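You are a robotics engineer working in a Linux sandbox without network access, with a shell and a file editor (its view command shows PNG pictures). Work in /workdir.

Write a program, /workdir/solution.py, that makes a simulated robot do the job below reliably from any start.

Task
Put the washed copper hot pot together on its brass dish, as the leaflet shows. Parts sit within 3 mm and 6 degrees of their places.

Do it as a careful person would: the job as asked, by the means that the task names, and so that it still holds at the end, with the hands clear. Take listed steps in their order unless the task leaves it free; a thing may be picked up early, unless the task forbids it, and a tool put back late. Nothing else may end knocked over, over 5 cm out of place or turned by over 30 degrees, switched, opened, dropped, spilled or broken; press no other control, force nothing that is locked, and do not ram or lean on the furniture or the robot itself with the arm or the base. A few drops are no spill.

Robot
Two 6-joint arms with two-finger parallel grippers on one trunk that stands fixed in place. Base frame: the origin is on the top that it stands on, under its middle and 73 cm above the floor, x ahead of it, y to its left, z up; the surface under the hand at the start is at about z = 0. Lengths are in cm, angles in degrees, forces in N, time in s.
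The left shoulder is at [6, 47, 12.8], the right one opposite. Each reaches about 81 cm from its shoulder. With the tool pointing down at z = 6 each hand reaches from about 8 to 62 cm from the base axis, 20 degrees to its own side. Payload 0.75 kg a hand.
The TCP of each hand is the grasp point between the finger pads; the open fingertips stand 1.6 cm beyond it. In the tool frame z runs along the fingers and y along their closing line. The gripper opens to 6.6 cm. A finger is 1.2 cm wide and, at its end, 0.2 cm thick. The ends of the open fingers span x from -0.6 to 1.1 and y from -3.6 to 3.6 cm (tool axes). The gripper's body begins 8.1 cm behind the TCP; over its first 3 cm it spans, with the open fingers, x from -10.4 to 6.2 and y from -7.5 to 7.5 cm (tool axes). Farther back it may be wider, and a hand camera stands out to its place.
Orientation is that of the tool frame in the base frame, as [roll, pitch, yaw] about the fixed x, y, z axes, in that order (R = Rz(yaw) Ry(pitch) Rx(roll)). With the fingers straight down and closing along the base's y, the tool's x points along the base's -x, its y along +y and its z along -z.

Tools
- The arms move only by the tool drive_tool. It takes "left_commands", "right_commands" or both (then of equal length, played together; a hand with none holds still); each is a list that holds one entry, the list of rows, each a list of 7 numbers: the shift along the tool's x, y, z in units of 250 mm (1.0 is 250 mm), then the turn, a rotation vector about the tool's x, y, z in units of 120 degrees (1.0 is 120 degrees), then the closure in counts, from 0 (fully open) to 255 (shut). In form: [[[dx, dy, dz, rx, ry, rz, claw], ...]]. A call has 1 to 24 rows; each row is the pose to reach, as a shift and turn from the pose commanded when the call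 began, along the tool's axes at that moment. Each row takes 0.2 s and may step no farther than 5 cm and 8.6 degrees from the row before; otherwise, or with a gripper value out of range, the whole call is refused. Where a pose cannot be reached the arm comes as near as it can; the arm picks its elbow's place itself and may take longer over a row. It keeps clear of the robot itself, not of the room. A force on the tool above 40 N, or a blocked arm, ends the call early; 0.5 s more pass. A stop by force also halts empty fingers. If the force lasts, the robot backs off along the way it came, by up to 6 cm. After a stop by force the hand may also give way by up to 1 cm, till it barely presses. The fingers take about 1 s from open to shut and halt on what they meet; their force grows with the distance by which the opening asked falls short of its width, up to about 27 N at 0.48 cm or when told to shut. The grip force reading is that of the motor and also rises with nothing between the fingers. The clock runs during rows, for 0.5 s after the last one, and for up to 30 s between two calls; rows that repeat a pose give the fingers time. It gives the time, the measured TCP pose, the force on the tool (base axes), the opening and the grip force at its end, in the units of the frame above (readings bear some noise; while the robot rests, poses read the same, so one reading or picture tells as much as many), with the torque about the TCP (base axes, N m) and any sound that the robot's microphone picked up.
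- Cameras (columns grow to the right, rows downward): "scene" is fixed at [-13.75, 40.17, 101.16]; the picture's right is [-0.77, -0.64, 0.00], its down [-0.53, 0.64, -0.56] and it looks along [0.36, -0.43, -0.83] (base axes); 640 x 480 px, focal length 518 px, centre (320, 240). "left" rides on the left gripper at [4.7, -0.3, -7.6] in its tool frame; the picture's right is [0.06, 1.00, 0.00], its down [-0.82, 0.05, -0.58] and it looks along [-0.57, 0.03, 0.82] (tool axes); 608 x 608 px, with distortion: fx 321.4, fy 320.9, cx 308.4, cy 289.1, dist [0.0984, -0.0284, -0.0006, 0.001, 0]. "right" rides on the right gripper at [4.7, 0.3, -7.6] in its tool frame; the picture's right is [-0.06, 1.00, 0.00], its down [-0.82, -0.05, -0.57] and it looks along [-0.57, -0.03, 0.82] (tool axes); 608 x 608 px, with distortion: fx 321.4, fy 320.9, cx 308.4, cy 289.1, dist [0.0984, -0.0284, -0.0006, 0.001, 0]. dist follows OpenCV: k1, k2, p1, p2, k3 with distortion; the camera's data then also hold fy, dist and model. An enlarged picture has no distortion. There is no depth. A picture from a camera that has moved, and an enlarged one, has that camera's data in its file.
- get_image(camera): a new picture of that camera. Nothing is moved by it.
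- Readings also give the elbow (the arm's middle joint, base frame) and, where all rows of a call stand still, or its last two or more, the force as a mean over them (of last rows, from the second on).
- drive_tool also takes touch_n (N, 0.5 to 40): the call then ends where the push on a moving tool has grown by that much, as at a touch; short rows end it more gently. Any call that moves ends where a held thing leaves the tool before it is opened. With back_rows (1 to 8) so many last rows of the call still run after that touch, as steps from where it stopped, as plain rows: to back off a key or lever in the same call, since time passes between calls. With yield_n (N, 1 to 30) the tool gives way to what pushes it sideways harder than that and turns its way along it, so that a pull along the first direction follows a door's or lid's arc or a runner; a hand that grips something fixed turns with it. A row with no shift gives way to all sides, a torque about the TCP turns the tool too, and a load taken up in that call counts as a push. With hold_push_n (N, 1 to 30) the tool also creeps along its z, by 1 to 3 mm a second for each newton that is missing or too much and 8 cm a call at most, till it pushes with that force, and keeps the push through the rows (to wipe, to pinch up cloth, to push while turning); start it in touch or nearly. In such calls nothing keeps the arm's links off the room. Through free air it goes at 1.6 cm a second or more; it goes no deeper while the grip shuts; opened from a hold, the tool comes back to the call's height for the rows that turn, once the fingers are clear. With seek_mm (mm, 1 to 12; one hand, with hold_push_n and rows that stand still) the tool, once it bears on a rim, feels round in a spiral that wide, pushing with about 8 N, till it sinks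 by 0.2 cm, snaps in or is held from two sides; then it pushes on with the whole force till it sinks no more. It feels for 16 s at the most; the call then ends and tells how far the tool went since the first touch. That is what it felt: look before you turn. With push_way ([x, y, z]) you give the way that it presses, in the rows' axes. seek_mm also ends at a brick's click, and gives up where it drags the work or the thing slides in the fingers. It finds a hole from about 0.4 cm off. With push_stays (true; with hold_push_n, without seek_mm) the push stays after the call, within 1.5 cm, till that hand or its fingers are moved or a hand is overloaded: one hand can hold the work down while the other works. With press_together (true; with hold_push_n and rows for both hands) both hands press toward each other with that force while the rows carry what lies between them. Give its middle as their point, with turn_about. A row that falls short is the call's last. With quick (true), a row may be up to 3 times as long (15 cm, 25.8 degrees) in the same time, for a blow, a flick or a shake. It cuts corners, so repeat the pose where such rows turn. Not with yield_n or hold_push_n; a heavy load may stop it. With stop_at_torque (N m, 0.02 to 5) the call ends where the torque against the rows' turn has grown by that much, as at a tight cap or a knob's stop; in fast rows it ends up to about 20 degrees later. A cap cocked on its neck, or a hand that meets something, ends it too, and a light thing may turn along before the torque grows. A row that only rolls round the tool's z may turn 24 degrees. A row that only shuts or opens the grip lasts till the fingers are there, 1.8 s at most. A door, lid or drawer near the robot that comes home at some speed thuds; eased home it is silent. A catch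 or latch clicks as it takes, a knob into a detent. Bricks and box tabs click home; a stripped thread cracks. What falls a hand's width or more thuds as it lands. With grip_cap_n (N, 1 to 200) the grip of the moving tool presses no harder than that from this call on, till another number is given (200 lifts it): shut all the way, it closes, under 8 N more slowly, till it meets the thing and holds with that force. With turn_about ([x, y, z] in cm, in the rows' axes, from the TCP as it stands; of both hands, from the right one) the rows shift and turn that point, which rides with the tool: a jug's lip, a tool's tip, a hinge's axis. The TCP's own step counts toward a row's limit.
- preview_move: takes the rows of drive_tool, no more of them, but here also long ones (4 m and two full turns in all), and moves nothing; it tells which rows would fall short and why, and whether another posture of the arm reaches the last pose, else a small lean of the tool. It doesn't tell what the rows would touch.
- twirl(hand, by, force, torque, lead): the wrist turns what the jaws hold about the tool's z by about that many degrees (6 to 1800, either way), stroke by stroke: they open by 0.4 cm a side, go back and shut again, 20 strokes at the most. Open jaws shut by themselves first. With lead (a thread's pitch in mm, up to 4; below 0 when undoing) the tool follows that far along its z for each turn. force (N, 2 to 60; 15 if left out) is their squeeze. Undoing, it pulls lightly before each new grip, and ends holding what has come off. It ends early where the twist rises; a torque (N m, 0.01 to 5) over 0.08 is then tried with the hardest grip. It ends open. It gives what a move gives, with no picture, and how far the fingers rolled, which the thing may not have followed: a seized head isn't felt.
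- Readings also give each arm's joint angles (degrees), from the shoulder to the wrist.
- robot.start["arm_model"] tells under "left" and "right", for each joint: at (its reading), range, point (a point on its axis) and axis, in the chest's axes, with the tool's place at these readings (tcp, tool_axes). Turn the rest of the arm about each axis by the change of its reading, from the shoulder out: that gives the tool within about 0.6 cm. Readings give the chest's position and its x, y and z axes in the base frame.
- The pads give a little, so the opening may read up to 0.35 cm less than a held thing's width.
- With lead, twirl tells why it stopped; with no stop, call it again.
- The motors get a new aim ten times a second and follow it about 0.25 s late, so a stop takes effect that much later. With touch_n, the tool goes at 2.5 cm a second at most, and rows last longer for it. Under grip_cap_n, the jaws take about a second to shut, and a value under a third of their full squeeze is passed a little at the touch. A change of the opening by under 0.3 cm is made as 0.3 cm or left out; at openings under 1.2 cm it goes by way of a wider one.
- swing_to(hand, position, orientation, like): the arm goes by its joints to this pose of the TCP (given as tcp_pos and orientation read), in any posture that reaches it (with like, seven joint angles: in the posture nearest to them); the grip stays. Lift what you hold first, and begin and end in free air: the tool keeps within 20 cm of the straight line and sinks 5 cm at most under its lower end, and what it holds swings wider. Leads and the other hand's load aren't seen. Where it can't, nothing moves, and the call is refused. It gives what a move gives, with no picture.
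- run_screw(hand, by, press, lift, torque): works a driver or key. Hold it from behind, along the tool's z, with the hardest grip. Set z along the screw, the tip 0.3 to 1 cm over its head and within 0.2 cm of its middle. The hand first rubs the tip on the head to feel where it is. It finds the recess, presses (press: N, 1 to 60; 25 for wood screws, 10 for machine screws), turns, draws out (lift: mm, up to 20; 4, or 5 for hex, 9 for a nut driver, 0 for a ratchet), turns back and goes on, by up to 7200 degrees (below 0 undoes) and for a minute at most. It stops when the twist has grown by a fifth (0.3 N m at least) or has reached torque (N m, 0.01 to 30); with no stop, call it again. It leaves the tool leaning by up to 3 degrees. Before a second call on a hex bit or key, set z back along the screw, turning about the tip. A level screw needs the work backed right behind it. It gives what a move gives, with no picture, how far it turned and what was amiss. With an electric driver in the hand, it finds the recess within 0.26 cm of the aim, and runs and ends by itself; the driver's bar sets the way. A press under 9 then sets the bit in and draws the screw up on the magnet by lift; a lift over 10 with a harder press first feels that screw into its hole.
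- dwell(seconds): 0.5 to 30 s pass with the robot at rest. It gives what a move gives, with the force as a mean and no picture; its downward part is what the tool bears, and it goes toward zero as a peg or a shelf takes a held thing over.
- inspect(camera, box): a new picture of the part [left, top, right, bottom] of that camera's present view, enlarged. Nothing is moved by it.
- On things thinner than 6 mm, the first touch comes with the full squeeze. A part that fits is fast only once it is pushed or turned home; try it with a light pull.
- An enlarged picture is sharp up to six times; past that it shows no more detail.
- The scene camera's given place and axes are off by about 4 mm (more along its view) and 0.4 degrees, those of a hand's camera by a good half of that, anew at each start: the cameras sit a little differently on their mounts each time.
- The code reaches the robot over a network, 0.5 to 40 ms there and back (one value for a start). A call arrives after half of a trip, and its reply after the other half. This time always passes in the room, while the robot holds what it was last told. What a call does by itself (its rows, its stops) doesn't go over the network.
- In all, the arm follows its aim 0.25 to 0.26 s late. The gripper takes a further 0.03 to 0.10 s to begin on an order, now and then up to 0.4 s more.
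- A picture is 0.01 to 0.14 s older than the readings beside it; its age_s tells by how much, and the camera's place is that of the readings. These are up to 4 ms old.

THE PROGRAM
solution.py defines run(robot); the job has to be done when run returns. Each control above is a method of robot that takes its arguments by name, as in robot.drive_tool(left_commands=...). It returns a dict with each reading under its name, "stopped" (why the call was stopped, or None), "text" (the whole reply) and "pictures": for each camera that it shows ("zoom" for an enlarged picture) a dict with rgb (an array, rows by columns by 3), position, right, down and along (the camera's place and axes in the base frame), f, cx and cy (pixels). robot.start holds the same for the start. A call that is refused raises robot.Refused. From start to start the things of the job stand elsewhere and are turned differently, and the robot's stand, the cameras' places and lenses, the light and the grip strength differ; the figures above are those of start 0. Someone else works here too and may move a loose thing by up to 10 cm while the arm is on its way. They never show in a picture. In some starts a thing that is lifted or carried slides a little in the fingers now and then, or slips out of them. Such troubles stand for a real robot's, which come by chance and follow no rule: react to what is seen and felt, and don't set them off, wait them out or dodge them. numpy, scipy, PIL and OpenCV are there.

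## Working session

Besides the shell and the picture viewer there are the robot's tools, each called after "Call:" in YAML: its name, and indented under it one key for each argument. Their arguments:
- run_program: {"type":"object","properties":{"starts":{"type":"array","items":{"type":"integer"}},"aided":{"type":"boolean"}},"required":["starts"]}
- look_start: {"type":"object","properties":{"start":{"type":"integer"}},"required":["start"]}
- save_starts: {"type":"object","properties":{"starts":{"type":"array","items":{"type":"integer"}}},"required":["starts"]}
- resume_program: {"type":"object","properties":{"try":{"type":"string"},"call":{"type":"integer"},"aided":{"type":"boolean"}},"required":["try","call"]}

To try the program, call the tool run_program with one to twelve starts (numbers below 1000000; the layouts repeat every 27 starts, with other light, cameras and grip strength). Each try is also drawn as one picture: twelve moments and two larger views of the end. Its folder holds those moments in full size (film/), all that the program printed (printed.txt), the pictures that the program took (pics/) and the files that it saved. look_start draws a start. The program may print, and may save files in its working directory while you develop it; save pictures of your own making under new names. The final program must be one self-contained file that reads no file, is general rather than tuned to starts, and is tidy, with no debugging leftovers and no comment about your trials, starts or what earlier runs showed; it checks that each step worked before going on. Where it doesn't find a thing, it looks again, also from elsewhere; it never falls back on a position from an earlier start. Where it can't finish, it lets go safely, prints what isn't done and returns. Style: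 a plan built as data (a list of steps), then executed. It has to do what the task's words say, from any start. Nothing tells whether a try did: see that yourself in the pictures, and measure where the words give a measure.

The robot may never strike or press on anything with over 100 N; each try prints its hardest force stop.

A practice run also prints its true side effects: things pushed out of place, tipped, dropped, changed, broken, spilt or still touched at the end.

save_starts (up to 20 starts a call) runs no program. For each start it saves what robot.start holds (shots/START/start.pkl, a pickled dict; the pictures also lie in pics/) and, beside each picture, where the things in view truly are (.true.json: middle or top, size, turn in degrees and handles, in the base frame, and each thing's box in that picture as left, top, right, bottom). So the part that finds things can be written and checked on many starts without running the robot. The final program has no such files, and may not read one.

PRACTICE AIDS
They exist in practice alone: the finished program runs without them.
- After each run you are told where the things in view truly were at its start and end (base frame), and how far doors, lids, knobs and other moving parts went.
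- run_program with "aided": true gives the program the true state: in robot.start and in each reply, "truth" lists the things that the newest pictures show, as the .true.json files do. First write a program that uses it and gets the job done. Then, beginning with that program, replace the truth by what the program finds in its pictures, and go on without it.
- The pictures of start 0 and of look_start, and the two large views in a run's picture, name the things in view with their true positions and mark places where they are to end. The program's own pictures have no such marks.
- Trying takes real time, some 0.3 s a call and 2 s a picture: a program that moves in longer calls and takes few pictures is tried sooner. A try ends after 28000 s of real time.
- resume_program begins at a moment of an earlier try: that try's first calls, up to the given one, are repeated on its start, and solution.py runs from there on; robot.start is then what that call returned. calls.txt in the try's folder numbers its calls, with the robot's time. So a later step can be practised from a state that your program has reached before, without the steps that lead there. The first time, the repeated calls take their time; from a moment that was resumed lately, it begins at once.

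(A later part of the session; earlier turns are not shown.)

```bash
cd /workdir; for r in 549 329; do echo == $r; grep -E "VARIANT|SPY|GO$|BACK|FAILED|grip 0" runs/040_start$r/log.txt | sed 's/  */ /g' | cut -c1-170 | head -75; done
```

```text
== 549
[28] VARIANT 50 7.4 1.4 24
[29] drive right 14 open 6.6 grip 0.1 F [-8.0, -0.9, -3.0] tcp [36.09, -38.23, 22.57] [([40.5, -15.1, 5.8], 0)]
[30] drive right 14 open 6.6 grip 0.0 F [-8.9, -1.6, -1.8] tcp [41.76, -23.63, 19.42] [([40.5, -15.1, 5.8], 0)]
[32] drive right 23 open 6.6 grip 0.2 F [7.3, 3.0, 0.1] tcp [39.9, -14.61, 13.48] [([40.5, -15.1, 5.8], 0)]
[33] drive right 9 open 6.6 grip 0.1 F [3.8, 2.3, -1.1] tcp [40.17, -14.9, 13.32] [([40.5, -15.1, 5.8], 0)]
[35] drive right 19 open 6.6 grip 0.1 F [-2.5, -0.4, -1.2] tcp [40.07, -14.98, 9.77] [([40.5, -15.1, 5.8], 0)]
[36] grip 0 -> 4.53
[38] SPY 6 sup 0.75 lean 50.2 side 0.7 top [-0.57 0.09 -0.5 ] readtilt 2.0 true [1] open 4.53 q [ 25. 31. 88. 55. 66. -109.] lag [ 0. -1.7 -1. -0.3 0. 0.8]
[40] SPY 10 sup 0.74 lean 50.2 side 0.7 top [-0.51 0.1 -0.53] readtilt 1.8 true [1] open 4.53 q [ 25. 31. 88. 54. 65. -108.] lag [-0. -1.1 -0.7 0.2 -0.1 0. ]
[40] GO
[42] SPY 13 sup 0.76 lean 46.4 side 0.5 top [-0.42 0.06 -0.62] readtilt 12.7 true [9] open 4.55 q [ 46. 30. 75. 26. 47. -51.] lag [ 0.1 0.1 -0.9 -0.2 -0.6 0.2]
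[44] SPY 12 sup 0.75 lean 45.9 side 0.5 top [-0.47 0.03 -0.58] readtilt 1.1 true [3] open 4.53 q [62. 34. 70. -1. 28. -4.] lag [ 0.1 -1.8 -1.4 -0.3 0.2 0.6]
[44] BACK
[46] SPY 12 sup 0.74 lean 45.9 side 0.4 top [-0.38 0.08 -0.61] readtilt 13.9 true [10] open 4.53 q [ 44. 31. 75. 28. 49. -58.] lag [ 0. -1.8 -0.5 0.2 0.5 0.1]
[48] SPY 11 sup 0.81 lean 45.8 side 0.4 top [-0.39 0.11 -0.58] readtilt 1.5 true [5] open 4.53 q [ 25. 28. 87. 54. 65. -108.] lag [-0. 0.1 -0.1 0.4 -0.3 0.1]
[51] SPY 12 sup 0.81 lean 45.9 side 0.4 top [-0.41 0.09 -0.61] readtilt 0.7 true [1] open 4.53 q [ 26. 30. 87. 50. 63. -105.] lag [ 0.1 -0.4 -0.6 0.2 -0. 0.2]
[53] SPY 18 sup 0.78 lean 46.5 side -0.5 top [-0.36 0.07 -0.7 ] readtilt 0.9 true [0] open 4.49 q [ 26. 32. 88. 52. 61. -109.] lag [ 0.4 0.1 -0.1 -0.3 -0.2 -0.1]
[54] drive right 1 open 6.6 grip 0.1 F [3.0, 0.7, 0.4] tcp [40.5, -14.58, 9.75] [([40.8, -14.9, 5.8], 0)]
[55] drive right 8 open 6.6 grip 0.1 F [1.1, 0.7, -6.7] tcp [40.63, -14.37, 14.08] [([40.8, -14.9, 5.8], 0)]
[61] VARIANT 50 7.4 1.4 5
[62] drive right 14 open 6.6 grip 0.1 F [-7.0, -1.2, -2.2] tcp [36.38, -38.64, 23.1] [([40.8, -14.9, 5.8], 0)]
[63] drive right 14 open 6.6 grip 0.0 F [-10.2, -2.9, -2.4] tcp [42.21, -23.73, 19.81] [([40.8, -14.9, 5.8], 0)]
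[65] drive right 23 open 6.6 grip 0.1 F [-3.6, -2.1, -0.5] tcp [40.33, -14.51, 14.0] [([40.8, -14.9, 5.8], 0)]
[66] drive right 9 open 6.6 grip 0.1 F [4.1, 1.5, -1.6] tcp [40.51, -14.85, 13.18] [([40.8, -14.9, 5.8], 0)]
[68] drive right 19 open 6.6 grip 0.0 F [1.5, 0.8, -0.9] tcp [40.46, -14.9, 9.71] [([40.8, -14.9, 5.8], 0)]
[69] grip 0 -> 4.55
[71] SPY 3 sup 0.77 lean 49.6 side 0.6 top [-0.66 0.14 -0.53] readtilt 1.5 true [1] open 4.55 q [ 25. 32. 89. 55. 63. -111.] lag [ 0.1 -1.6 -1. -0.3 0.2 1.1]
[73] SPY 3 sup 0.76 lean 49.6 side 0.5 top [-0.64 0.13 -0.51] readtilt 2.0 true [1] open 4.55 q [ 25. 31. 87. 54. 65. -108.] lag [ 0.1 -1.7 -0.9 -0. 0.4 0.3]
[75] SPY 4 sup 0.77 lean 49.6 side 0.6 top [-0.62 0.11 -0.51] readtilt 0.6 true [0] open 4.55 q [ 25. 30. 87. 54. 65. -108.] lag [-0.2 -1.6 -0.2 0.2 -0.2 0.2]
[77] SPY 4 sup 0.77 lean 49.6 side 0.5 top [-0.66 0.09 -0.56] readtilt 0.6 true [0] open 4.55 q [ 25. 30. 87. 54. 65. -108.] lag [-0. -1. -0.5 0.2 -0.1 0.4]
[79] SPY 3 sup 0.76 lean 49.6 side 0.6 top [-0.63 0.11 -0.55] readtilt 0.7 true [0] open 4.55 q [ 25. 30. 87. 54. 66. -108.] lag [ 0.1 -0.5 -0.6 0.3 -0.3 0.4]
[79] GO
[81] SPY 5 sup 0.72 lean 49.6 side 0.6 top [-0.62 0.09 -0.53] readtilt 6.2 true [5] open 4.55 q [ 29. 29. 83. 47. 63. -94.] lag [ 0.1 -1.4 -1.3 -0.2 0. 0.7]
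[83] SPY 4 sup 0.72 lean 48.0 side 0.4 top [-0.56 0.04 -0.56] readtilt 11.9 true [9] open 4.55 q [ 38. 29. 78. 37. 56. -74.] lag [ 0.1 -0.4 -0.9 -0.1 -0.5 0.2]
[85] SPY 4 sup 0.76 lean 44.1 side -1.4 top [-0.42 0.01 -0.56] readtilt 13.5 true [5] open 4.55 q [ 47. 31. 74. 25. 47. -50.] lag [ 0.1 0. -0.8 0. -0.8 0.4]
[87] SPY 4 sup 0.79 lean 41.4 side -1.6 top [-0.31 -0.02 -0.6 ] readtilt 8.8 true [1] open 4.53 q [ 55. 33. 73. 14. 35. -27.] lag [-0.1 0.1 -1.1 0. -0.6 0.2]
[89] SPY 4 sup 0.78 lean 41.4 side -1.6 top [-0.35 -0.04 -0.58] readtilt 0.9 true [8] open 4.53 q [61. 35. 73. 0. 23. -6.] lag [-0.1 -0.1 -0.4 0.9 -0.7 -0.6]
[91] SPY 4 sup 0.78 lean 41.3 side -1.5 top [-0.33 0.01 -0.6 ] readtilt 1.8 true [7] open 4.53 q [62. 35. 70. -1. 28. -3.] lag [ 0.1 -1.9 -1.3 0.1 0. 0.1]
[91] BACK
[93] SPY 4 sup 0.78 lean 41.5 side -1.6 top [-0.32 0.02 -0.62] readtilt 5.7 true [3] open 4.53 q [ 59. 36. 71. 6. 30. -13.] lag [ 0. -0.9 -0.2 0.6 -0.2 -0.4]
[95] SPY 4 sup 0.78 lean 41.4 side -1.6 top [-0.34 0.03 -0.6 ] readtilt 12.8 true [4] open 4.53 q [ 53. 35. 72. 16. 40. -34.] lag [-0.2 -1.9 -0.3 0.9 0.4 -0.5]
[97] SPY 4 sup 0.76 lean 41.4 side -1.6 top [-0.33 0.01 -0.61] readtilt 14.6 true [6] open 4.53 q [ 44. 32. 75. 29. 50. -58.] lag [-0. -1.7 -0.4 0.5 0.5 -0. ]
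[99] SPY 4 sup 0.75 lean 41.4 side -1.7 top [-0.3 0.07 -0.63] readtilt 10.3 true [4] open 4.53 q [ 34. 30. 79. 41. 59. -82.] lag [ 0. -1.8 0.1 0.8 0. -0.2]
[101] SPY 4 sup 0.81 lean 41.3 side -1.5 top [-0.36 0.06 -0.62] readtilt 2.7 true [7] open 4.53 q [ 27. 29. 84. 51. 65. -101.] lag [-0.1 -1.6 -0.2 0.6 0.3 0.2]
[103] SPY 3 sup 0.81 lean 41.4 side -1.6 top [-0.32 0.05 -0.6 ] readtilt 0.9 true [9] open 4.53 q [ 25. 29. 88. 55. 65. -109.] lag [-0. 0.1 -0.4 0.4 -0. 0.4]
[106] SPY 5 sup 0.79 lean 41.4 side -1.6 top [-0.34 0.05 -0.59] readtilt 3.3 true [3] open 4.53 q [ 27. 30. 87. 49. 63. -104.] lag [ 0.2 0.3 -1. -0. -0.1 0.2]
[108] SPY 5 sup 0.78 lean 41.4 side -1.5 top [-0.33 0.04 -0.64] readtilt 0.5 true [0] open 4.53 q [ 28. 29. 87. 45. 61. -102.] lag [-0.1 -1.8 -0.2 0.1 -0.4 -0. ]
[110] SPY 5 sup 0.79 lean 41.5 side -1.5 top [-0.31 0.05 -0.6 ] readtilt 0.3 true [0] open 4.53 q [ 28. 29. 87. 45. 61. -102.] lag [ 0.1 -0.6 -0.7 0.1 0. 0.3]
[112] SPY 4 sup 0.78 lean 41.4 side -1.6 top [-0.3 0.07 -0.57] readtilt 0.6 true [1] open 4.53 q [ 28. 31. 87. 46. 60. -103.] lag [ 0.2 0.3 -0.7 0.2 0.1 0.4]
[114] SPY 4 sup 0.79 lean 42.5 side -1.7 top [-0.26 0.05 -0.69] readtilt 1.1 true [0] open 4.47 q [ 28. 31. 87. 48. 59. -104.] lag [ 0.5 1.2 -0.3 -0.4 -0.3 -0.3]
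[116] SPY 4 sup 0.79 lean 42.3 side -2.0 top [-0.21 0.03 -0.71] readtilt 0.9 true [0] open 4.44 q [ 28. 31. 88. 47. 59. -105.] lag [ 0.3 0.8 -0.4 -0.4 0. -0.2]
[118] SPY 4 sup 0.80 lean 42.3 side -2.0 top [-0.21 0.04 -0.71] readtilt 0.9 true [0] open 4.44 q [ 28. 31. 88. 47. 59. -105.] lag [ 0.1 -0.3 0.1 -0.5 -0.4 -0.3]
[119] drive right 1 open 6.56 grip 0.0 F [7.6, 3.4, 0.5] tcp [40.45, -14.47, 9.76] [([40.7, -14.8, 5.8], 0)]
[120] drive right 8 open 6.56 grip 0.1 F [1.3, 2.2, -5.8] tcp [40.54, -14.29, 14.14] [([40.7, -14.8, 5.8], 0)]
[126] VARIANT 50 6.4 1.4 24
[127] drive right 14 open 6.56 grip 0.1 F [-6.8, -1.0, -3.2] tcp [36.49, -38.7, 23.3] [([40.7, -14.8, 5.8], 0)]
[128] drive right 14 open 6.56 grip 0.0 F [-9.7, -2.9, -1.1] tcp [42.11, -23.64, 19.96] [([40.7, -14.8, 5.8], 0)]
[130] drive right 23 open 6.56 grip 0.1 F [1.9, -0.1, 0.7] tcp [40.16, -14.47, 14.02] [([40.7, -14.8, 5.8], 0)]
[131] drive right 9 open 6.56 grip 0.1 F [6.9, 2.1, 1.4] tcp [40.31, -14.55, 13.44] [([40.7, -14.8, 5.8], 0)]
[132] drive right 9 open 6.56 grip 0.0 F [-0.3, 0.5, -2.8] tcp [40.38, -14.69, 13.2] [([40.7, -14.8, 5.8], 0)]
[134] drive right 21 open 6.56 grip 0.1 F [-3.1, -0.9, 0.2] tcp [40.31, -14.72, 8.81] [([40.7, -14.8, 5.8], 0)]
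[135] grip 0 -> 4.53
[137] SPY 6 sup 0.79 lean 49.6 side 0.4 top [-1.25 0.12 -1.11] readtilt 1.6 true [1] open 4.51 q [ 25. 32. 88. 55. 64. -110.] lag [ 0.1 -1.9 -0.7 -0. 0.2 0.6]
[139] SPY 10 sup 0.79 lean 49.7 side 0.4 top [-1.27 0.13 -1.11] readtilt 1.5 true [1] open 4.51 q [ 25. 32. 88. 55. 64. -109.] lag [ 0.2 -1.2 -0.4 0.3 -0.1 0. ]
[139] GO
[141] SPY 13 sup 0.80 lean 38.9 side -1.5 top [-0.73 -0.02 -1.4 ] readtilt 13.2 true [3] open 4.49 q [ 45. 30. 75. 28. 50. -56.] lag [ 0.2 -0.1 -0.9 -0.2 -0.6 0.6]
[143] SPY 12 sup 0.81 lean 38.8 side -1.6 top [-0.77 -0.01 -1.37] readtilt 1.1 true [10] open 4.49 q [62. 34. 71. -1. 26. -3.] lag [ 0.1 -1.2 -1.2 0.1 -0.3 -0. ]
[143] BACK
[145] SPY 12 sup 0.78 lean 38.9 side -1.6 top [-0.69 -0. -1.4 ] readtilt 14.2 true [4] open 4.49 q [ 44. 31. 75. 28. 50. -58.] lag [ 0.1 -1.9 -0.2 0.3 0. 0.1]
[147] SPY 12 sup 0.80 lean 38.9 side -1.6 top [-0.73 0.03 -1.39] readtilt 1.7 true [11] open 4.49 q [ 25. 29. 88. 55. 64. -110.] lag [-0.1 0.3 -0.2 0.6 -0.1 -0. ]
[150] SPY 16 sup 0.79 lean 38.9 side -1.5 top [-0.71 0.07 -1.42] readtilt 0.8 true [1] open 4.49 q [ 29. 29. 86. 43. 60. -100.] lag [ 0.2 -0.4 -0.7 0.1 -0.1 0.3]
[152] SPY 18 sup 0.78 lean 39.6 side -2.0 top [-0.73 0.01 -1.39] readtilt 0.7 true [0] open 4.49 q [ 29. 31. 88. 44. 58. -103.] lag [ 0.2 0.2 -0.2 -0.2 -0.3 -0.5]
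[153] drive right 1 open 6.58 grip 0.1 F [-6.8, -3.8, -0.7] tcp [40.38, -14.52, 8.97] [([40.6, -14.8, 5.8], 0)]
[154] drive right 10 open 6.58 grip 0.0 F [2.0, 1.9, -6.5] tcp [40.57, -14.29, 14.25] [([40.6, -14.8, 5.8], 0)]
[160] VARIANT 50 6.6 2.2 24
== 329
[19] VARIANT 50 7.4 1.4 24
[20] drive right 14 open 6.6 grip 0.0 F [-7.0, -0.1, -3.7] tcp [35.41, -39.13, 22.84] [([38.9, -16.8, 5.8], 0)]
[21] drive right 14 open 6.6 grip 0.0 F [-9.5, -2.0, -2.9] tcp [40.34, -25.49, 19.95] [([38.9, -16.8, 5.8], 0)]
[23] drive right 23 open 6.6 grip 0.0 F [-4.3, -2.1, -0.8] tcp [38.59, -16.61, 13.89] [([38.9, -16.8, 5.8], 0)]
[24] drive right 9 open 6.6 grip 0.1 F [3.1, 1.1, -2.4] tcp [39.01, -16.79, 13.64] [([38.9, -16.8, 5.8], 0)]
[26] drive right 19 open 6.6 grip 0.0 F [-2.9, -0.8, 0.0] tcp [39.02, -16.77, 10.14] [([38.9, -16.8, 5.8], 0)]
[27] grip 0 -> 4.54
[29] SPY 6 sup 0.73 lean 49.8 side -0.0 top [-0.48 0.05 -0.53] readtilt 2.0 true [2] open 4.54 q [ 23. 27. 95. 57. 63. -110.] lag [ 0.1 -1.9 -0.8 0.1 0.1 0.5]
[31] SPY 10 sup 0.73 lean 49.7 side -0.0 top [-0.5 0.05 -0.51] readtilt 1.4 true [1] open 4.54 q [ 23. 26. 95. 57. 63. -110.] lag [ 0.1 -1.2 -0.5 0.2 -0. 0.1]
[31] GO
[33] SPY 13 sup 0.71 lean 45.8 side -0.2 top [-0.42 0.02 -0.59] readtilt 12.8 true [9] open 4.55 q [ 47. 29. 76. 29. 45. -51.] lag [-0.1 0.1 -1.3 -0.3 -0.3 0.7]
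[35] SPY 12 sup 0.75 lean 45.8 side -0.2 top [-0.43 0.02 -0.59] readtilt 1.2 true [3] open 4.55 q [63. 37. 65. 0. 28. -2.] lag [-0.1 -1.7 -1. 0.4 -0.4 -0.3]
[35] BACK
[37] SPY 12 sup 0.71 lean 45.8 side -0.3 top [-0.37 0.03 -0.6 ] readtilt 14.7 true [11] open 4.55 q [ 46. 31. 75. 28. 47. -53.] lag [ 0. -2.3 0.2 0.9 -0. -0.7]
[39] SPY 12 sup 0.81 lean 44.6 side -0.3 top [-0.37 0.03 -0.61] readtilt 1.6 true [6] open 4.55 q [ 23. 24. 94. 57. 64. -111.] lag [-0. -0.1 0.1 0.6 -0.2 -0.2]
[42] SPY 13 sup 0.79 lean 44.7 side -0.3 top [-0.34 0.03 -0.64] readtilt 1.1 true [1] open 4.55 q [ 25. 25. 94. 52. 60. -107.] lag [ 0.1 -0.5 -0.5 0.1 -0. 0.4]
[44] SPY 18 sup 0.78 lean 45.4 side -0.5 top [-0.34 0.01 -0.62] readtilt 0.7 true [0] open 4.55 q [ 25. 27. 95. 54. 58. -110.] lag [ 0.3 0. 0. -0.2 -0.5 -0.3]
[45] drive right 1 open 6.6 grip 0.0 F [3.2, 0.7, 1.3] tcp [39.18, -16.46, 10.15] [([39.1, -16.6, 5.8], 0)]
[46] drive right 8 open 6.6 grip 0.1 F [1.4, 0.5, -6.7] tcp [39.19, -16.32, 14.49] [([39.1, -16.6, 5.8], 0)]
[52] VARIANT 50 7.4 1.4 5
[53] drive right 14 open 6.6 grip 0.0 F [-7.5, -0.5, -3.9] tcp [35.83, -39.36, 23.34] [([39.1, -16.6, 5.8], 0)]
[54] drive right 14 open 6.6 grip 0.1 F [-9.9, -2.4, -2.6] tcp [40.79, -25.6, 20.2] [([39.1, -16.6, 5.8], 0)]
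[56] drive right 23 open 6.6 grip 0.0 F [-2.8, 0.2, -1.5] tcp [38.93, -16.41, 14.33] [([39.1, -16.6, 5.8], 0)]
[57] drive right 9 open 6.6 grip 0.1 F [4.6, 2.4, -1.0] tcp [39.2, -16.72, 13.74] [([39.1, -16.6, 5.8], 0)]
[59] drive right 19 open 6.6 grip 0.0 F [-3.3, -0.9, -1.4] tcp [39.06, -16.78, 10.02] [([39.1, -16.6, 5.8], 0)]
[60] grip 0 -> 4.55
[62] SPY 3 sup 0.74 lean 49.6 side 0.5 top [-0.59 0.09 -0.52] readtilt 1.7 true [1] open 4.55 q [ 23. 28. 96. 58. 61. -112.] lag [ 0.1 -1.7 -0.6 -0.1 0.4 0.3]
[64] SPY 3 sup 0.73 lean 49.4 side 0.5 top [-0.59 0.04 -0.52] readtilt 2.2 true [2] open 4.55 q [ 23. 26. 95. 56. 63. -110.] lag [ 0. -1.7 -0.8 0.2 0.3 -0. ]
[66] SPY 4 sup 0.73 lean 49.5 side 0.5 top [-0.57 0.06 -0.52] readtilt 0.5 true [0] open 4.55 q [ 23. 26. 94. 57. 63. -110.] lag [-0.1 -2. 0.1 0.3 -0.4 -0.1]
[68] SPY 4 sup 0.73 lean 49.5 side 0.6 top [-0.61 0.07 -0.56] readtilt 0.4 true [0] open 4.55 q [ 23. 25. 94. 57. 63. -110.] lag [ 0. -1.1 -0.2 0.4 -0.4 0. ]
[70] SPY 3 sup 0.74 lean 49.4 side 0.5 top [-0.61 0.05 -0.55] readtilt 0.2 true [0] open 4.55 q [ 23. 25. 94. 57. 63. -110.] lag [ 0.1 -0.5 -0.5 0.2 -0. 0.3]
[70] GO
[72] SPY 4 sup 0.70 lean 49.6 side 0.5 top [-0.56 0.05 -0.53] readtilt 4.2 true [4] open 4.55 q [ 26. 25. 90. 52. 63. -99.] lag [ 0.1 -1.4 -1.1 -0.3 -0.2 0.8]
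[74] SPY 4 sup 0.68 lean 49.4 side 0.6 top [-0.58 0.06 -0.54] readtilt 10.6 true [10] open 4.55 q [ 36. 25. 84. 42. 55. -79.] lag [ 0.1 0. -1.1 -0.2 -0.3 0.5]
[76] SPY 4 sup 0.72 lean 46.1 side 0.3 top [-0.48 0.04 -0.58] readtilt 13.4 true [9] open 4.55 q [ 46. 29. 76. 29. 46. -53.] lag [ 0.1 -0. -1. -0.4 -0.5 0.6]
[78] SPY 4 sup 0.72 lean 45.9 side 0.3 top [-0.48 0.01 -0.57] readtilt 9.9 true [6] open 4.55 q [ 55. 34. 72. 16. 35. -28.] lag [-0. -0.1 -0.8 -0.2 -1. 0.3]
[80] SPY 4 sup 0.74 lean 45.9 side 0.3 top [-0.53 0. -0.58] readtilt 2.3 true [2] open 4.55 q [62. 37. 70. 3. 24. -6.] lag [-0.1 -0.2 -0.9 0.3 -0.9 -0.2]
[82] SPY 4 sup 0.73 lean 45.9 side 0.3 top [-0.52 0.03 -0.56] readtilt 2.2 true [2] open 4.55 q [63. 38. 65. 0. 29. -2.] lag [-0. -1.8 -0.9 0.3 -0.6 -0.2]
[82] BACK
[84] SPY 4 sup 0.74 lean 46.0 side 0.3 top [-0.5 0.02 -0.58] readtilt 6.8 true [3] open 4.55 q [ 60. 38. 67. 6. 30. -12.] lag [ 0. -1.7 0.2 0.7 -0.3 -0.5]
[86] SPY 4 sup 0.72 lean 46.0 side 0.3 top [-0.51 0.02 -0.58] readtilt 13.6 true [10] open 4.55 q [ 53. 35. 71. 18. 39. -33.] lag [ 0. -2.3 -0.1 0.6 0.1 -0.3]
[88] SPY 4 sup 0.71 lean 45.9 side 0.3 top [-0.47 0.06 -0.62] readtilt 15.3 true [11] open 4.55 q [ 44. 31. 76. 30. 49. -58.] lag [ 0. -2.2 0.2 0.7 0.1 -0.2]
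[90] SPY 4 sup 0.74 lean 44.6 side 0.2 top [-0.45 0.04 -0.65] readtilt 10.1 true [5] open 4.55 q [ 33. 26. 84. 44. 56. -84.] lag [ 0.2 -1.9 -0.2 0.4 0.3 0. ]
[92] SPY 4 sup 0.78 lean 44.6 side 0.2 top [-0.43 0.04 -0.67] readtilt 2.6 true [3] open 4.55 q [ 25. 24. 91. 53. 63. -103.] lag [ 0. -1.7 -0. 0.6 0.2 0.1]
[94] SPY 3 sup 0.80 lean 44.6 side 0.2 top [-0.44 0.05 -0.64] readtilt 0.8 true [5] open 4.55 q [ 23. 24. 94. 57. 64. -110.] lag [-0.1 -0.2 0.5 0.9 -0.3 -0.5]
[97] SPY 4 sup 0.76 lean 44.8 side 0.3 top [-0.41 0.08 -0.66] readtilt 1.5 true [2] open 4.55 q [ 25. 27. 93. 52. 61. -106.] lag [ 0. -0.2 -0.5 0.3 -0.3 -0.1]
[99] SPY 4 sup 0.76 lean 44.8 side 0.3 top [-0.39 0.04 -0.7 ] readtilt 0.8 true [1] open 4.55 q [ 25. 26. 94. 52. 61. -107.] lag [ 0.3 -0.5 -0.5 0.3 -0.1 0.4]
[101] SPY 4 sup 0.77 lean 44.7 side 0.2 top [-0.42 0.07 -0.67] readtilt 0.6 true [1] open 4.55 q [ 25. 26. 94. 52. 61. -107.] lag [ 0.1 -1.5 -0. 0.4 -0.1 -0. ]
[103] SPY 5 sup 0.76 lean 44.7 side 0.3 top [-0.43 0.06 -0.66] readtilt 1.1 true [1] open 4.55 q [ 25. 26. 96. 53. 59. -110.] lag [ 0.1 -1.9 0.1 0.3 -0.6 0.4]
[105] SPY 5 sup 0.76 lean 46.0 side -0.1 top [-0.45 0.01 -0.63] readtilt 1.0 true [0] open 4.55 q [ 24. 27. 96. 54. 59. -110.] lag [ 0.7 0.5 -0.6 -0.2 -0.1 0.2]
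[107] SPY 4 sup 0.77 lean 45.5 side -0.2 top [-0.44 0.01 -0.65] readtilt 0.8 true [0] open 4.55 q [ 24. 27. 95. 54. 59. -110.] lag [ 0.5 -0.5 -0.1 -0. -0.5 -0.2]
[108] drive right 1 open 6.6 grip 0.0 F [1.6, 1.3, -1.6] tcp [38.94, -16.65, 10.17] [([39.0, -16.9, 5.8], 0)]
[109] drive right 8 open 6.6 grip 0.1 F [1.6, 1.1, -7.0] tcp [38.79, -16.51, 15.02] [([39.0, -16.9, 5.8], 0)]
[115] VARIANT 50 6.4 1.4 24
[116] drive right 14 open 6.6 grip 0.1 F [-7.4, 0.5, -4.1] tcp [35.34, -39.39, 23.55] [([39.0, -16.9, 5.8], 0)]
[117] drive right 14 open 6.6 grip 0.1 F [-9.5, -0.8, -1.9] tcp [40.52, -25.85, 20.68] [([39.0, -16.9, 5.8], 0)]
[119] drive right 23 open 6.6 grip 0.1 F [0.4, 0.0, -1.0] tcp [38.66, -16.79, 14.65] [([39.0, -16.9, 5.8], 0)]
[120] drive right 10 open 6.6 grip 0.0 F [-4.6, -1.1, -0.6] tcp [39.03, -17.02, 13.9] [([39.0, -16.9, 5.8], 0)]
[122] drive right 22 open 6.6 grip 0.1 F [-0.7, -0.9, 0.8] tcp [39.17, -16.89, 9.05] [([39.0, -16.9, 5.8], 0)]
[123] drive right 9 open 6.6 grip 0.0 F [4.9, 1.7, -1.3] tcp [39.16, -16.94, 8.76] [([39.0, -16.9, 5.8], 0)]
[124] grip 0 -> 4.61
[126] SPY 6 sup 0.74 lean 49.8 side 0.4 top [-1.49 0.06 -1.36] readtilt 2.1 true [2] open 4.61 q [ 23. 28. 96. 57. 62. -112.] lag [ 0.1 -1.8 -0.8 -0. 0.1 0.3]
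[128] SPY 11 sup 0.75 lean 49.8 side 0.4 top [-1.52 0.03 -1.35] readtilt 1.2 true [1] open 4.61 q [ 23. 27. 95. 57. 62. -112.] lag [ 0. -1.2 -0.4 0.3 -0.2 0.2]
[128] GO
[130] SPY 14 sup 0.68 lean 49.8 side 0.4 top [-1.5 0.06 -1.37] readtilt 12.7 true [12] open 4.61 q [ 41. 36. 65. 33. 56. -62.] lag [-0. -0.4 -0.5 0.3 -0.8 0.1]
[132] SPY 14 sup 0.74 lean 49.8 side 0.4 top [-1.53 0.02 -1.35] readtilt 1.0 true [1] open 4.61 q [62. 37. 66. 1. 27. -3.] lag [ 0.1 -1.5 -0.9 -0.4 -0.6 0.8]
[132] BACK
[134] SPY 12 sup 0.68 lean 49.7 side 0.4 top [-1.48 0.02 -1.35] readtilt 14.2 true [14] open 4.61 q [ 44. 30. 77. 30. 48. -57.] lag [ 0.1 -2.1 -0. 0.4 0. -0.1]
[136] SPY 12 sup 0.78 lean 49.5 side 0.4 top [-1.49 0.07 -1.37] readtilt 1.7 true [2] open 4.61 q [ 23. 24. 95. 57. 62. -112.] lag [-0.1 0.1 0.1 0.5 -0.3 -0.1]
[139] SPY 12 sup 0.77 lean 49.6 side 0.4 top [-1.46 0.07 -1.35] readtilt 1.1 true [1] open 4.61 q [ 23. 27. 95. 58. 61. -113.] lag [ 0.1 -0.7 0.1 0.3 -0.3 0.2]
[141] SPY 9 sup 0.74 lean 49.5 side 0.3 top [-1.46 0.07 -1.37] readtilt 0.2 true [0] open 4.61 q [ 23. 28. 96. 58. 60. -113.] lag [ 0.1 -0.9 -0.1 0.2 0.2 0.3]
[143] SPY 15 sup 0.76 lean 50.1 side 0.3 top [-1.48 0.05 -1.32] readtilt 0.5 true [0] open 4.61 q [ 23. 29. 97. 60. 59. -116.] lag [ 0.1 0.1 0.1 0. -0.5 -0.6]
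[144] drive right 1 open 6.6 grip 0.1 F [3.2, 0.5, 1.0] tcp [38.96, -16.71, 8.75] [([38.8, -16.7, 5.8], 0)]
[145] drive right 10 open 6.6 grip 0.0 F [1.5, 1.9, -7.4] tcp [38.8, -16.66, 14.06] [([38.8, -16.7, 5.8], 0)]
[151] VARIANT 50 6.6 2.2 24
```

```bash
cd /workdir; wc -l src/*.py; cat src/60_world.py
```

```text
  101 src/10_geometry.py
  141 src/20_shapes.py
  110 src/25_parts.py
  158 src/30_vision.py
  116 src/35_search.py
   83 src/40_belief.py
  209 src/50_arm.py
  282 src/60_world.py
  158 src/70_sight.py
  431 src/80_job.py
 1789 total


# ---------------------------------------------------------------- planning

BOARD = 0.8
LEANS = np.array([-20, -10, 0, 10, 20, 30, 40, 50, 65, 80])
YAWS = np.arange(0, 360, 15)
RELAY_COST = 14.0
FIXTURES = [(Shape([Lathe([(0, 0), (wide, 0), (wide, foot), (thin, foot), (thin, high), (0, high)])]), pose(p=(x, y, 0)))
            for x, y, wide, foot, thin, high in ((-3, 0, 6.5, 7, 3.5, 60), (6, 47, 11.4, 8.8, 5, 16), (6, -47, 11.4, 8.8, 5, 16))]


class Thing(Frame):
    def __init__(self, belief, name):
        super().__init__(belief, np.eye(4), spread(1, 1))
        self.name, self.kind = name, name.split()[0]
        self.known = self.dropped = self.in_scene = self.checked = False
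        self.shape, self.grip = SHAPES[self.kind], GRIPS.get(self.kind)
        self.core = 0.45 * np.ptp(self.shape.skin[:, 1])
        if self.grip:
            grip, sides = self.grip, (1, -1) if self.grip.wall else (0,)
            self.leans, side = np.array(list(product(LEANS, sides)), float).T
            sine, cosine = np.sin(np.radians(self.leans)), np.cos(np.radians(self.leans))
            pinch = np.c_[0 * side, grip.wall * side, grip.low + 0.5 * abs(sine) + grip.deep * cosine]
            tools = pose(about(1, -self.leans) @ DOWN, pinch) @ pose(p=grip.deep * UP - FINGERTIP)
            self.grasps = pose(about(2, YAWS), (*grip.at, 0)) @ tools[:, None]

    @property
    def middle(self):
        return apply(self.T, self.shape.middle)

    @property
    def last(self):
        """Where it was last known to be, if it ever was."""
        return self.middle if self.local[:3, 3].any() else None

    def spun(self, yaw):
        """A turn of the thing about the point where it is gripped."""
        pivot = pose(p=(*self.grip.at, 0))
        return pivot @ pose(about(2, yaw)) @ inv(pivot)


def distance_from(obstacles, points):
    return np.min([shape.distance(apply(inv(T), points)) for shape, T in obstacles], axis=0)


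def clearance(points, obstacles):
    """Distance from the table, from the leaflet that leans behind the work, from the robot and from the obstacles."""
    leaflet = 0.94 * (54.5 + 0.35 * points[..., 2] - points[..., 0])
    return np.min([points[..., 2], leaflet, distance_from(obstacles + FIXTURES, points)], axis=0)


def by_yaw(table):
    """A table of grasp costs, for each yaw that the thing might have."""
    return np.array([np.roll(table, -k, axis=-1) for k in range(len(YAWS))])


def cheapest(table):
    return np.unravel_index(table.argmin(), table.shape)


class Planner:
    """Chooses arms, grasps, viewpoints and routes that keep clear of everything known."""

    def __init__(self, arms, things):
        self.arms, self.things = arms, things
        self.chance, self.setbacks, self.tried = np.random.default_rng(0), 0, []

    def known(self, *skip):
        stack = self.things["dish"].known
        return [thing for thing in self.things.values()
                if thing.known and thing not in skip and (stack or not isinstance(thing.parent, Thing))]

    def lost(self):
        return [thing for thing in self.things.values() if not thing.known]

    def obstacles(self, *skip):
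        """What the arms keep clear of. That includes the stack while its dish is being searched for."""
        return [(thing.shape, thing.T) for thing in self.things.values() if thing.known and thing not in skip]

    def other(self, arm):
        return self.arms[arm is self.arms[0]]

    def grasp_costs(self, thing, T, hover, obstacles=None):
        """The cost of holding the thing at T, and at a hover from there, by arm, lean and yaw of the grasp."""
        obstacles = self.obstacles(thing) if obstacles is None else obstacles
        fingers, tables = 2 * len(FINGER_BALLS), []
        for arm in self.arms:
            cost = (np.where(thing.leans > 0, thing.leans / 28, thing.leans / 12) ** 2)[:, None] + 0 * YAWS
            for shift in hover, np.zeros(3):
                q = arm.solve(shifted(T @ thing.grasps, shift))
                cost = cost + arm.strain(q, thing.grip.load, -2 * self.setbacks) / 2
            usable = np.isfinite(cost)
            if usable.any():
                centres, radii = arm.balls(q[usable], thing.grip.room)
                room = clearance(centres, obstacles)
                room[:, fingers:] = np.minimum(room[:, fingers:], thing.shape.distance(apply(inv(T), centres[:, fingers:]))) - 0.8
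                room -= radii
                cost[usable] += np.where(room.min(axis=1) > 0.1, (1.5 * np.exp(-room.clip(0) / 0.6)).sum(axis=1), np.inf)
                own = distance_from(FIXTURES, arm.balls(q[usable], OPEN)[0]) - radii
                cost[usable] += 8 * (1.3 - own.min(axis=1)).clip(0)
            tables.append(cost)
        return np.array(tables)

    def source_costs(self, thing, T=None):
        return self.grasp_costs(thing, thing.T if T is None else T, 6 * UP)

    def seat_costs(self, thing, step, seat, obstacles=None):
        return self.grasp_costs(thing, seat, seat[:3, :3] @ [0, step.aside, step.high + 1], obstacles)

    @staticmethod
    def transfer_cost(source, target):
        return min((source + target).min(), source.min() + target.min() + 1.5 * RELAY_COST)

    def lid_costs(self, pot):
        """For each yaw of the pot at that pose, how hard the lids are to put on."""
        steps = [step for step in PLAN if step.yaw is not None]
        lids = [self.things[step.part] for step in steps]
        sources, costs = [self.source_costs(lid) for lid in lids], []
        for T in pot @ pose(about(2, YAWS)):
            target = self.seat_costs(lids[0], steps[0], T @ pose(p=steps[0].rise * UP), [(SHAPES["pot"], T)])
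            costs.append([self.transfer_cost(source, target) for source in sources])
        costs = np.minimum(costs, 200)
        return (costs + np.roll(costs[:, ::-1], len(YAWS) // 2, axis=0)).min(axis=1)

    def free_spots(self, thing):
        """Poses on the board where the thing has room, each with a cost for how cramped it is in each yaw."""
        grid = product(np.arange(20 + thing.shape.radius * 0.6, 48, 4), np.arange(-32, 33, 4), [BOARD])
        prism = np.vstack([thing.shape.skin * [1, 1, 0] + height * UP for height in (1, 4, 8)])
        prisms, obstacles = apply(thing.spun(YAWS), prism), self.obstacles(thing)
        for spot in np.array(list(grid)) - [*thing.grip.at, 0]:
            room = distance_from(obstacles, prisms + spot).min(axis=1)
            if room.max() > 1.2:
                yield pose(p=spot), np.where(room > 1.2, 5 * (3 - room).clip(0), np.inf)

    def resting_place(self, arm):
        """Where the arm can set down what it holds."""
        thing = arm.held
        free = list(self.free_spots(thing))
        if not free:
            raise Trouble(f"no room to set the {thing.name} down")
        spots, cramped = zip(*free)
        places = np.concatenate([spot @ thing.spun(YAWS) for spot in spots])
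        tools = places @ inv(thing.local)
        q = arm.solve(tools)
        cost = arm.strain(q) + arm.strain(arm.solve(shifted(tools, 4 * UP)), arm.load)
        cost += np.concatenate(cramped) + self.setbacks * self.chance.random(len(q))
        cost += 0.1 * norm(places[:, :3, 3] - thing.T[:3, 3], axis=1)
        centres, radii = arm.balls(q, thing.grip.room)
        cost += 30 * (0.5 - (clearance(centres, self.obstacles(thing)) - radii).min(axis=1)).clip(0)
        if np.isinf(cost.min()):
            raise Trouble(f"no place to set the {thing.name} down")
        return places[cost.argmin()]

    def hemmed_in(self, arm):
        centres, radii = arm.balls(arm.joints.read, arm.opening)
        everything = [(thing.shape, thing.T) for thing in self.things.values()]
        return (clearance(centres, everything) - radii).min() < 4

    def leg(self, thing, step, seat):
        """Arm, grasp and the thing's pose at the end of its next move, and whether that is its seat; or None.

        Where no grasp suits both ends, the thing is first set down on a free spot."""
        source = self.source_costs(thing)
        for arm, tool in self.tried:
            alike = ((thing.T @ thing.grasps)[..., :3, :3] * tool[:3, :3]).sum(axis=(2, 3)) - 3
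            source[self.arms.index(arm)] += 5 * np.exp(3 * alike)
        extra = np.zeros(len(YAWS)) if step.yaw is None else np.where(YAWS, np.inf, 0)
        if thing.kind == "pot":
            extra = self.lid_costs(seat)
        targets = by_yaw(self.seat_costs(thing, step, seat)) + (extra - extra.min())[:, None, None, None]
        k, a, *grasp = index = cheapest(source + targets)
        best = (source + targets)[index], (self.arms[a], thing.grasps[tuple(grasp)], seat @ thing.spun(YAWS[k]), True)
        onward = targets.min(axis=0)
        if best[0] > source.min() + onward.min() + RELAY_COST:
            for spot, cramped in self.free_spots(thing):
                between = by_yaw(self.source_costs(thing, spot))
                total = source + between + (between + onward).min(axis=(1, 2, 3), keepdims=True)
                total += RELAY_COST + cramped[:, None, None, None] + 0.03 * norm(spot[:3, 3] - thing.T[:3, 3])
                k, a, *grasp = index = cheapest(total)
                if total[index] < best[0]:
                    best = total[index], (self.arms[a], thing.grasps[tuple(grasp)], spot @ thing.spun(YAWS[k]), False)
        return best[1] if np.isfinite(best[0]) else None

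    def hover(self, arm, thing, tool, clear):
        """A pose short of the grasp from which the arm's camera has the thing well in view."""
        up, back = np.array(list(product(clear + np.arange(1.5, 10, 1.5), range(-3, 13, 3)))).T
        hovers = shifted(tool, np.outer(up, UP) - np.outer(back, tool[:3, 2] * [1, 1, 0]))
        q = arm.solve(hovers)
        centres, radii = arm.balls(q, OPEN)
        ahead = unit(apply(inv(hovers @ arm.camera.local), thing.middle[None]))[:, 0, 2]
        cost = arm.strain(q) + 30 * (1 - ahead) + 0.6 * abs(up - clear - 6)
        cost += 10 * (1.5 - (clearance(centres, self.obstacles()) - radii).min(axis=1)).clip(0)
        return hovers[cost.argmin()]

    def vantages(self, arm, target, distance, elevation, screens, baseline=None):
        """Tool poses from which the arm's camera looks at the target past its own fingers, the best first."""
        home = heading(arm.shoulder[:3, 3] - target)
        azimuth, slope, away = np.array(list(product(home + np.arange(-105, 106, 15), elevation + np.arange(-10, 31, 10),
                                                     distance * np.array([0.85, 1, 1.2, 1.45, 1.8])))).T
        back = (about(2, azimuth) @ about(1, -slope))[..., 0]
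        right = unit(np.cross(back, UP))
        cameras = pose(np.stack([right, np.cross(right, back), -back], -1) @ about(0, -22), target + away[:, None] * back)
        tools = cameras @ inv(arm.camera.local)
        q = arm.solve(tools)
        cost = arm.strain(q) + 4 * away / distance + ((slope - elevation) / 15) ** 2
        if baseline is not None:
            cost += 3 * (back @ baseline) ** 2
        usable = np.flatnonzero(np.isfinite(cost))
        centres, radii = arm.balls(q[usable], OPEN)
        room = clearance(centres, self.obstacles(arm.held) + [(self.other(arm).body(), np.eye(4))]) - radii
        usable = usable[room.min(axis=1) > 4.5]
        usable = usable[np.argsort(cost[usable])[:60]]
        marks = target + np.vstack([np.zeros(3), 2 * np.eye(3), -2 * np.eye(3)[:2]])
        for i in usable:
            cost[i] += 12 * screened(marks, cameras[i, :3, 3], screens).mean()
        return tools[usable[np.argsort(cost[usable])]]

    def route(self, arm, goal):
        """Tool poses to the goal, round the shoulder. A held thing goes upright and as low as is clear."""
        held, shoulder = arm.held, arm.shoulder[:3, 3]
        upright = DOWN
        if held:
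            axis = held.local[:3, 2]
            upright = about(1, np.degrees(np.arctan2(-axis[0], -axis[2]))) @ DOWN

        def polar(T):
            azimuth = heading(T[:3, 3] - shoulder)
            M = about(2, -azimuth) @ T[:3, :3] @ upright.T
            tilt = swing(UP, M[:, 2])
            return np.array([norm((T[:3, 3] - shoulder)[:2]), azimuth, T[2, 3], heading((tilt.T @ M)[:, 0]), *turn_of(tilt)[:2]])

        def poses(stops):
            radius, azimuth, height, spin = stops.T[:4]
            R = about(2, azimuth)
            return pose(R @ turn(np.c_[stops[:, 4:], 0 * spin]) @ about(2, spin) @ upright,
                        R[..., 0] * radius[:, None] + np.c_[np.tile(shoulder[:2], (len(spin), 1)), height])

        def between(stops, places):
            return np.array([np.interp(places, np.arange(len(stops)), column) for column in stops.T]).T

        def bends(end, height, pull):
            inner = end - [pull, 0, 0, 0, 0, 0]
            return [end, inner + [0, 0, max(height - end[2], 0), 0, 0, 0], inner + [0, 0, height - end[2], 0, 0, 0]]

        def cost(stops):
            T = poses(stops)
            rows = arm.effort(step_between(T[:-1], T[1:]))
            if not held:
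                return rows.sum()
            above = ((stops[1:, 2] + stops[:-1, 2]) / 2 - lowest).clip(0)
            return rows @ (1 + 0.25 * above) + arm.stretch(arm.solve(T), arm.load, 8).max()

        first, last = polar(arm.tool.T), polar(goal)
        lowest = BOARD + 2.8 - (apply(held.local, held.shape.skin) @ upright[2]).min() if held else 17.0
        options = [np.array(bends(first, height, a) + bends(last, height, b)[::-1])
                   for height, a, b in product(lowest + np.array([0, 2, 4, 7, 10, 14, 18, 23]), *[(0, 6, 13, 22, -8)] * 2)]
        if not held or norm(goal[:3, 3] - arm.tool.T[:3, 3]) < 15:
            options.append(np.array([first, last]))
        options.sort(key=cost)
        obstacles, partner = self.obstacles(held), self.other(arm).body()
        for margin, stops in product((2.6, 1.5, 0.7, 0.3)[:3 + (self.setbacks > 1)], options):
            places = np.linspace(0, len(stops) - 1, 16 * len(stops))
            T = poses(between(stops, places))
            gone = np.r_[0, np.cumsum(arm.effort(step_between(T[:-1], T[1:])) + 1e-6)]
            pace = 0.65 if held else 1.0
            share = np.linspace(0, 1, int(gone[-1] / pace * 1.3) + 3)
            along = gone[-1] * (share - 0.1 * np.sin(2 * np.pi * share) / np.pi)
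            T = poses(between(stops, np.interp(along, gone, places)))
            q = arm.solve(T)
            excess = np.maximum(JOINT_RANGE[:, 0] - q, q - JOINT_RANGE[:, 1])
            if (excess > np.maximum(excess[0], excess[-1]).clip(0) + 3).any() or abs(np.diff(q, axis=0)).max() > 25:
                continue
            centres, radii = arm.balls(q, arm.opening)
            if held:
                centres = np.concatenate([centres, apply(T @ held.local, held.shape.skin)], axis=1)
                radii = np.r_[radii, np.zeros(len(held.shape.skin))]
            room = (np.minimum(clearance(centres, obstacles), partner.distance(centres) - 1.5) - radii).min(axis=1)
            need = np.minimum(margin, np.minimum(room[0] + 0.5 * along, room[-1] + 0.5 * (gone[-1] - along)) - 0.3)
            if (room >= need).all():
                return T[1:]
        raise Trouble(f"no clear way for the {arm.side} arm")
```

```bash
cd /workdir; cat src/10_geometry.py; cat dev/potgrip.py; cat dev/build.py
```

```text
"""Puts the copper hot pot together on its brass dish.

PLAN lists the steps. The parts are found by laying models of their edges on the pictures. One Gaussian belief holds
the errors of the cameras, the joints and the parts, so that each picture also corrects the arms. While one hand
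lowers a part into its seat, the camera of the other watches from the side.
Lengths are in cm and angles in degrees; rotation vectors are in radians.
"""
from itertools import product
from typing import NamedTuple

import cv2
import numpy as np
from scipy.ndimage import gaussian_filter1d
from scipy.spatial import ConvexHull
from scipy.spatial.transform import Rotation

inv, norm = np.linalg.inv, np.linalg.norm
UP = np.array([0.0, 0.0, 1.0])


class Trouble(Exception):
    """A move or a check did not go as planned."""


SETBACKS = (Trouble, ArithmeticError, ValueError, cv2.error)    # a degenerate fit counts as a failed check


# ---------------------------------------------------------------- geometry

def turn(vectors):
    return Rotation.from_rotvec(vectors).as_matrix()


def turn_of(R):
    return Rotation.from_matrix(R).as_rotvec()


def about(axis, degrees):
    c, s = np.cos(np.radians(degrees)), np.sin(np.radians(degrees))
    R, i, j = np.zeros(np.shape(c) + (3, 3)), (axis + 1) % 3, (axis + 2) % 3
    R[..., axis, axis], R[..., i, i], R[..., i, j], R[..., j, i], R[..., j, j] = 1, c, -s, s, c
    return R


def pose(R=np.eye(3), p=(0, 0, 0)):
    T = np.zeros(np.broadcast_shapes(np.shape(R)[:-2], np.shape(p)[:-1]) + (4, 4))
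    T[..., :3, :3], T[..., :3, 3], T[..., 3, 3] = R, p, 1
    return T


def apply(T, points):
    shift = T[:3, 3] if T.ndim == 2 else T[..., None, :3, 3]
    return np.asarray(points, float) @ T[..., :3, :3].swapaxes(-1, -2) + shift


def unit(v):
    v = np.asarray(v, float)
    return v / np.maximum(norm(v, axis=-1, keepdims=True), 1e-12)


def shifted(T, shift):
    return pose(T[..., :3, :3], T[..., :3, 3] + shift)


def nudged(T, step):
    """T after a shift and a turn about its own origin, both in the outer axes."""
    return pose(turn(step[..., 3:]) @ T[:3, :3], T[:3, 3] + step[..., :3])


def step_between(A, B):
    return np.concatenate([B[..., :3, 3] - A[..., :3, 3], turn_of(B[..., :3, :3] @ A[..., :3, :3].swapaxes(-1, -2))], -1)


def angle(a, b):
    return float(np.degrees(np.arccos(np.clip(unit(a) @ unit(b), -1, 1))))


def heading(v):
    return float(np.degrees(np.arctan2(v[1], v[0])))


def wrap(degrees, period=360):
    return (degrees + period / 2) % period - period / 2


def swing(a, b):
    """The shortest turn from direction a to direction b."""
    return turn(unit(np.cross(a, b)) * np.radians(angle(a, b)))


def spread(shift, tilt, yaw=None):
    """Covariance of a pose from its standard deviations in cm and degrees."""
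    turns = np.radians([tilt, tilt, tilt if yaw is None else yaw])
    return np.diag(np.r_[np.broadcast_to(shift, 3), turns] ** 2)


def lever(arm):
    """Maps a step of a frame to the step of a frame that rides on it at that offset."""
    M = np.eye(6)
    M[:3, 3:] = np.cross(arm, np.eye(3))
    return M
import glob,re,sys,collections,numpy as np
rows=[]
for f in sorted(glob.glob('runs/02[6-9]_*/log.txt')+glob.glob('runs/0[3-9]*_*/log.txt')):
    cur=None
    for l in open(f):
        m=re.search(r'PICK (\w+)( \d)? (\w+) lean (\S+) .* q \[(.*)\]',l)
        if m:
            cur=None
            if m[1]=='pot': cur=dict(run=f.split('/')[1],arm=m[3],lean=-int(m[4]),q=np.array(m[5].split(),float),open=None,tr='',tilt=None,kind=''); rows.append(cur)
        elif cur:
            if 'grip 0 ->' in l: cur['open']=float(l.split()[-1])
            elif 'PLACE' in l: cur['kind']='P'
            elif 'SETDOWN' in l and not cur['kind']: cur['kind']='S'
            elif 'watch None' in l and cur['tilt'] is None: cur['tilt']=float(re.search(r'tilt (\S+)',l)[1])
            elif 'TROUBLE' in l: cur['tr']=l.split('TROUBLE in')[1].strip()[:45]; cur=None
            elif 'SURVEY' in l: cur=None
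by=collections.defaultdict(list)
for r in rows:
    if r['open']: by[r['lean']].append(r)
for k,v in sorted(by.items()):
    print('lean',k,'n',len(v),'open',np.percentile([r['open'] for r in v],[0,10,50,90,100]).round(2),'tilt',np.percentile([r['tilt'] for r in v if r['tilt'] is not None] or [0],[50,75,90,100]).round(1),'trouble',sum(bool(r['tr']) for r in v))
    for r in v:
        if r['tr']: print('     ',r['run'],r['arm'],r['open'],r['kind'],r['tilt'],r['q'],r['tr'])
import glob,os,sys
def source(dev=False):
    return ''.join(open(f).read() for f in sorted(glob.glob('/workdir/src/*.py')))+(open('/workdir/dev/hooks.py').read() if dev else '')
if __name__=='__main__':
    open('/workdir/solution.py','w').write(source(sys.argv[1:]!=['final']))
```

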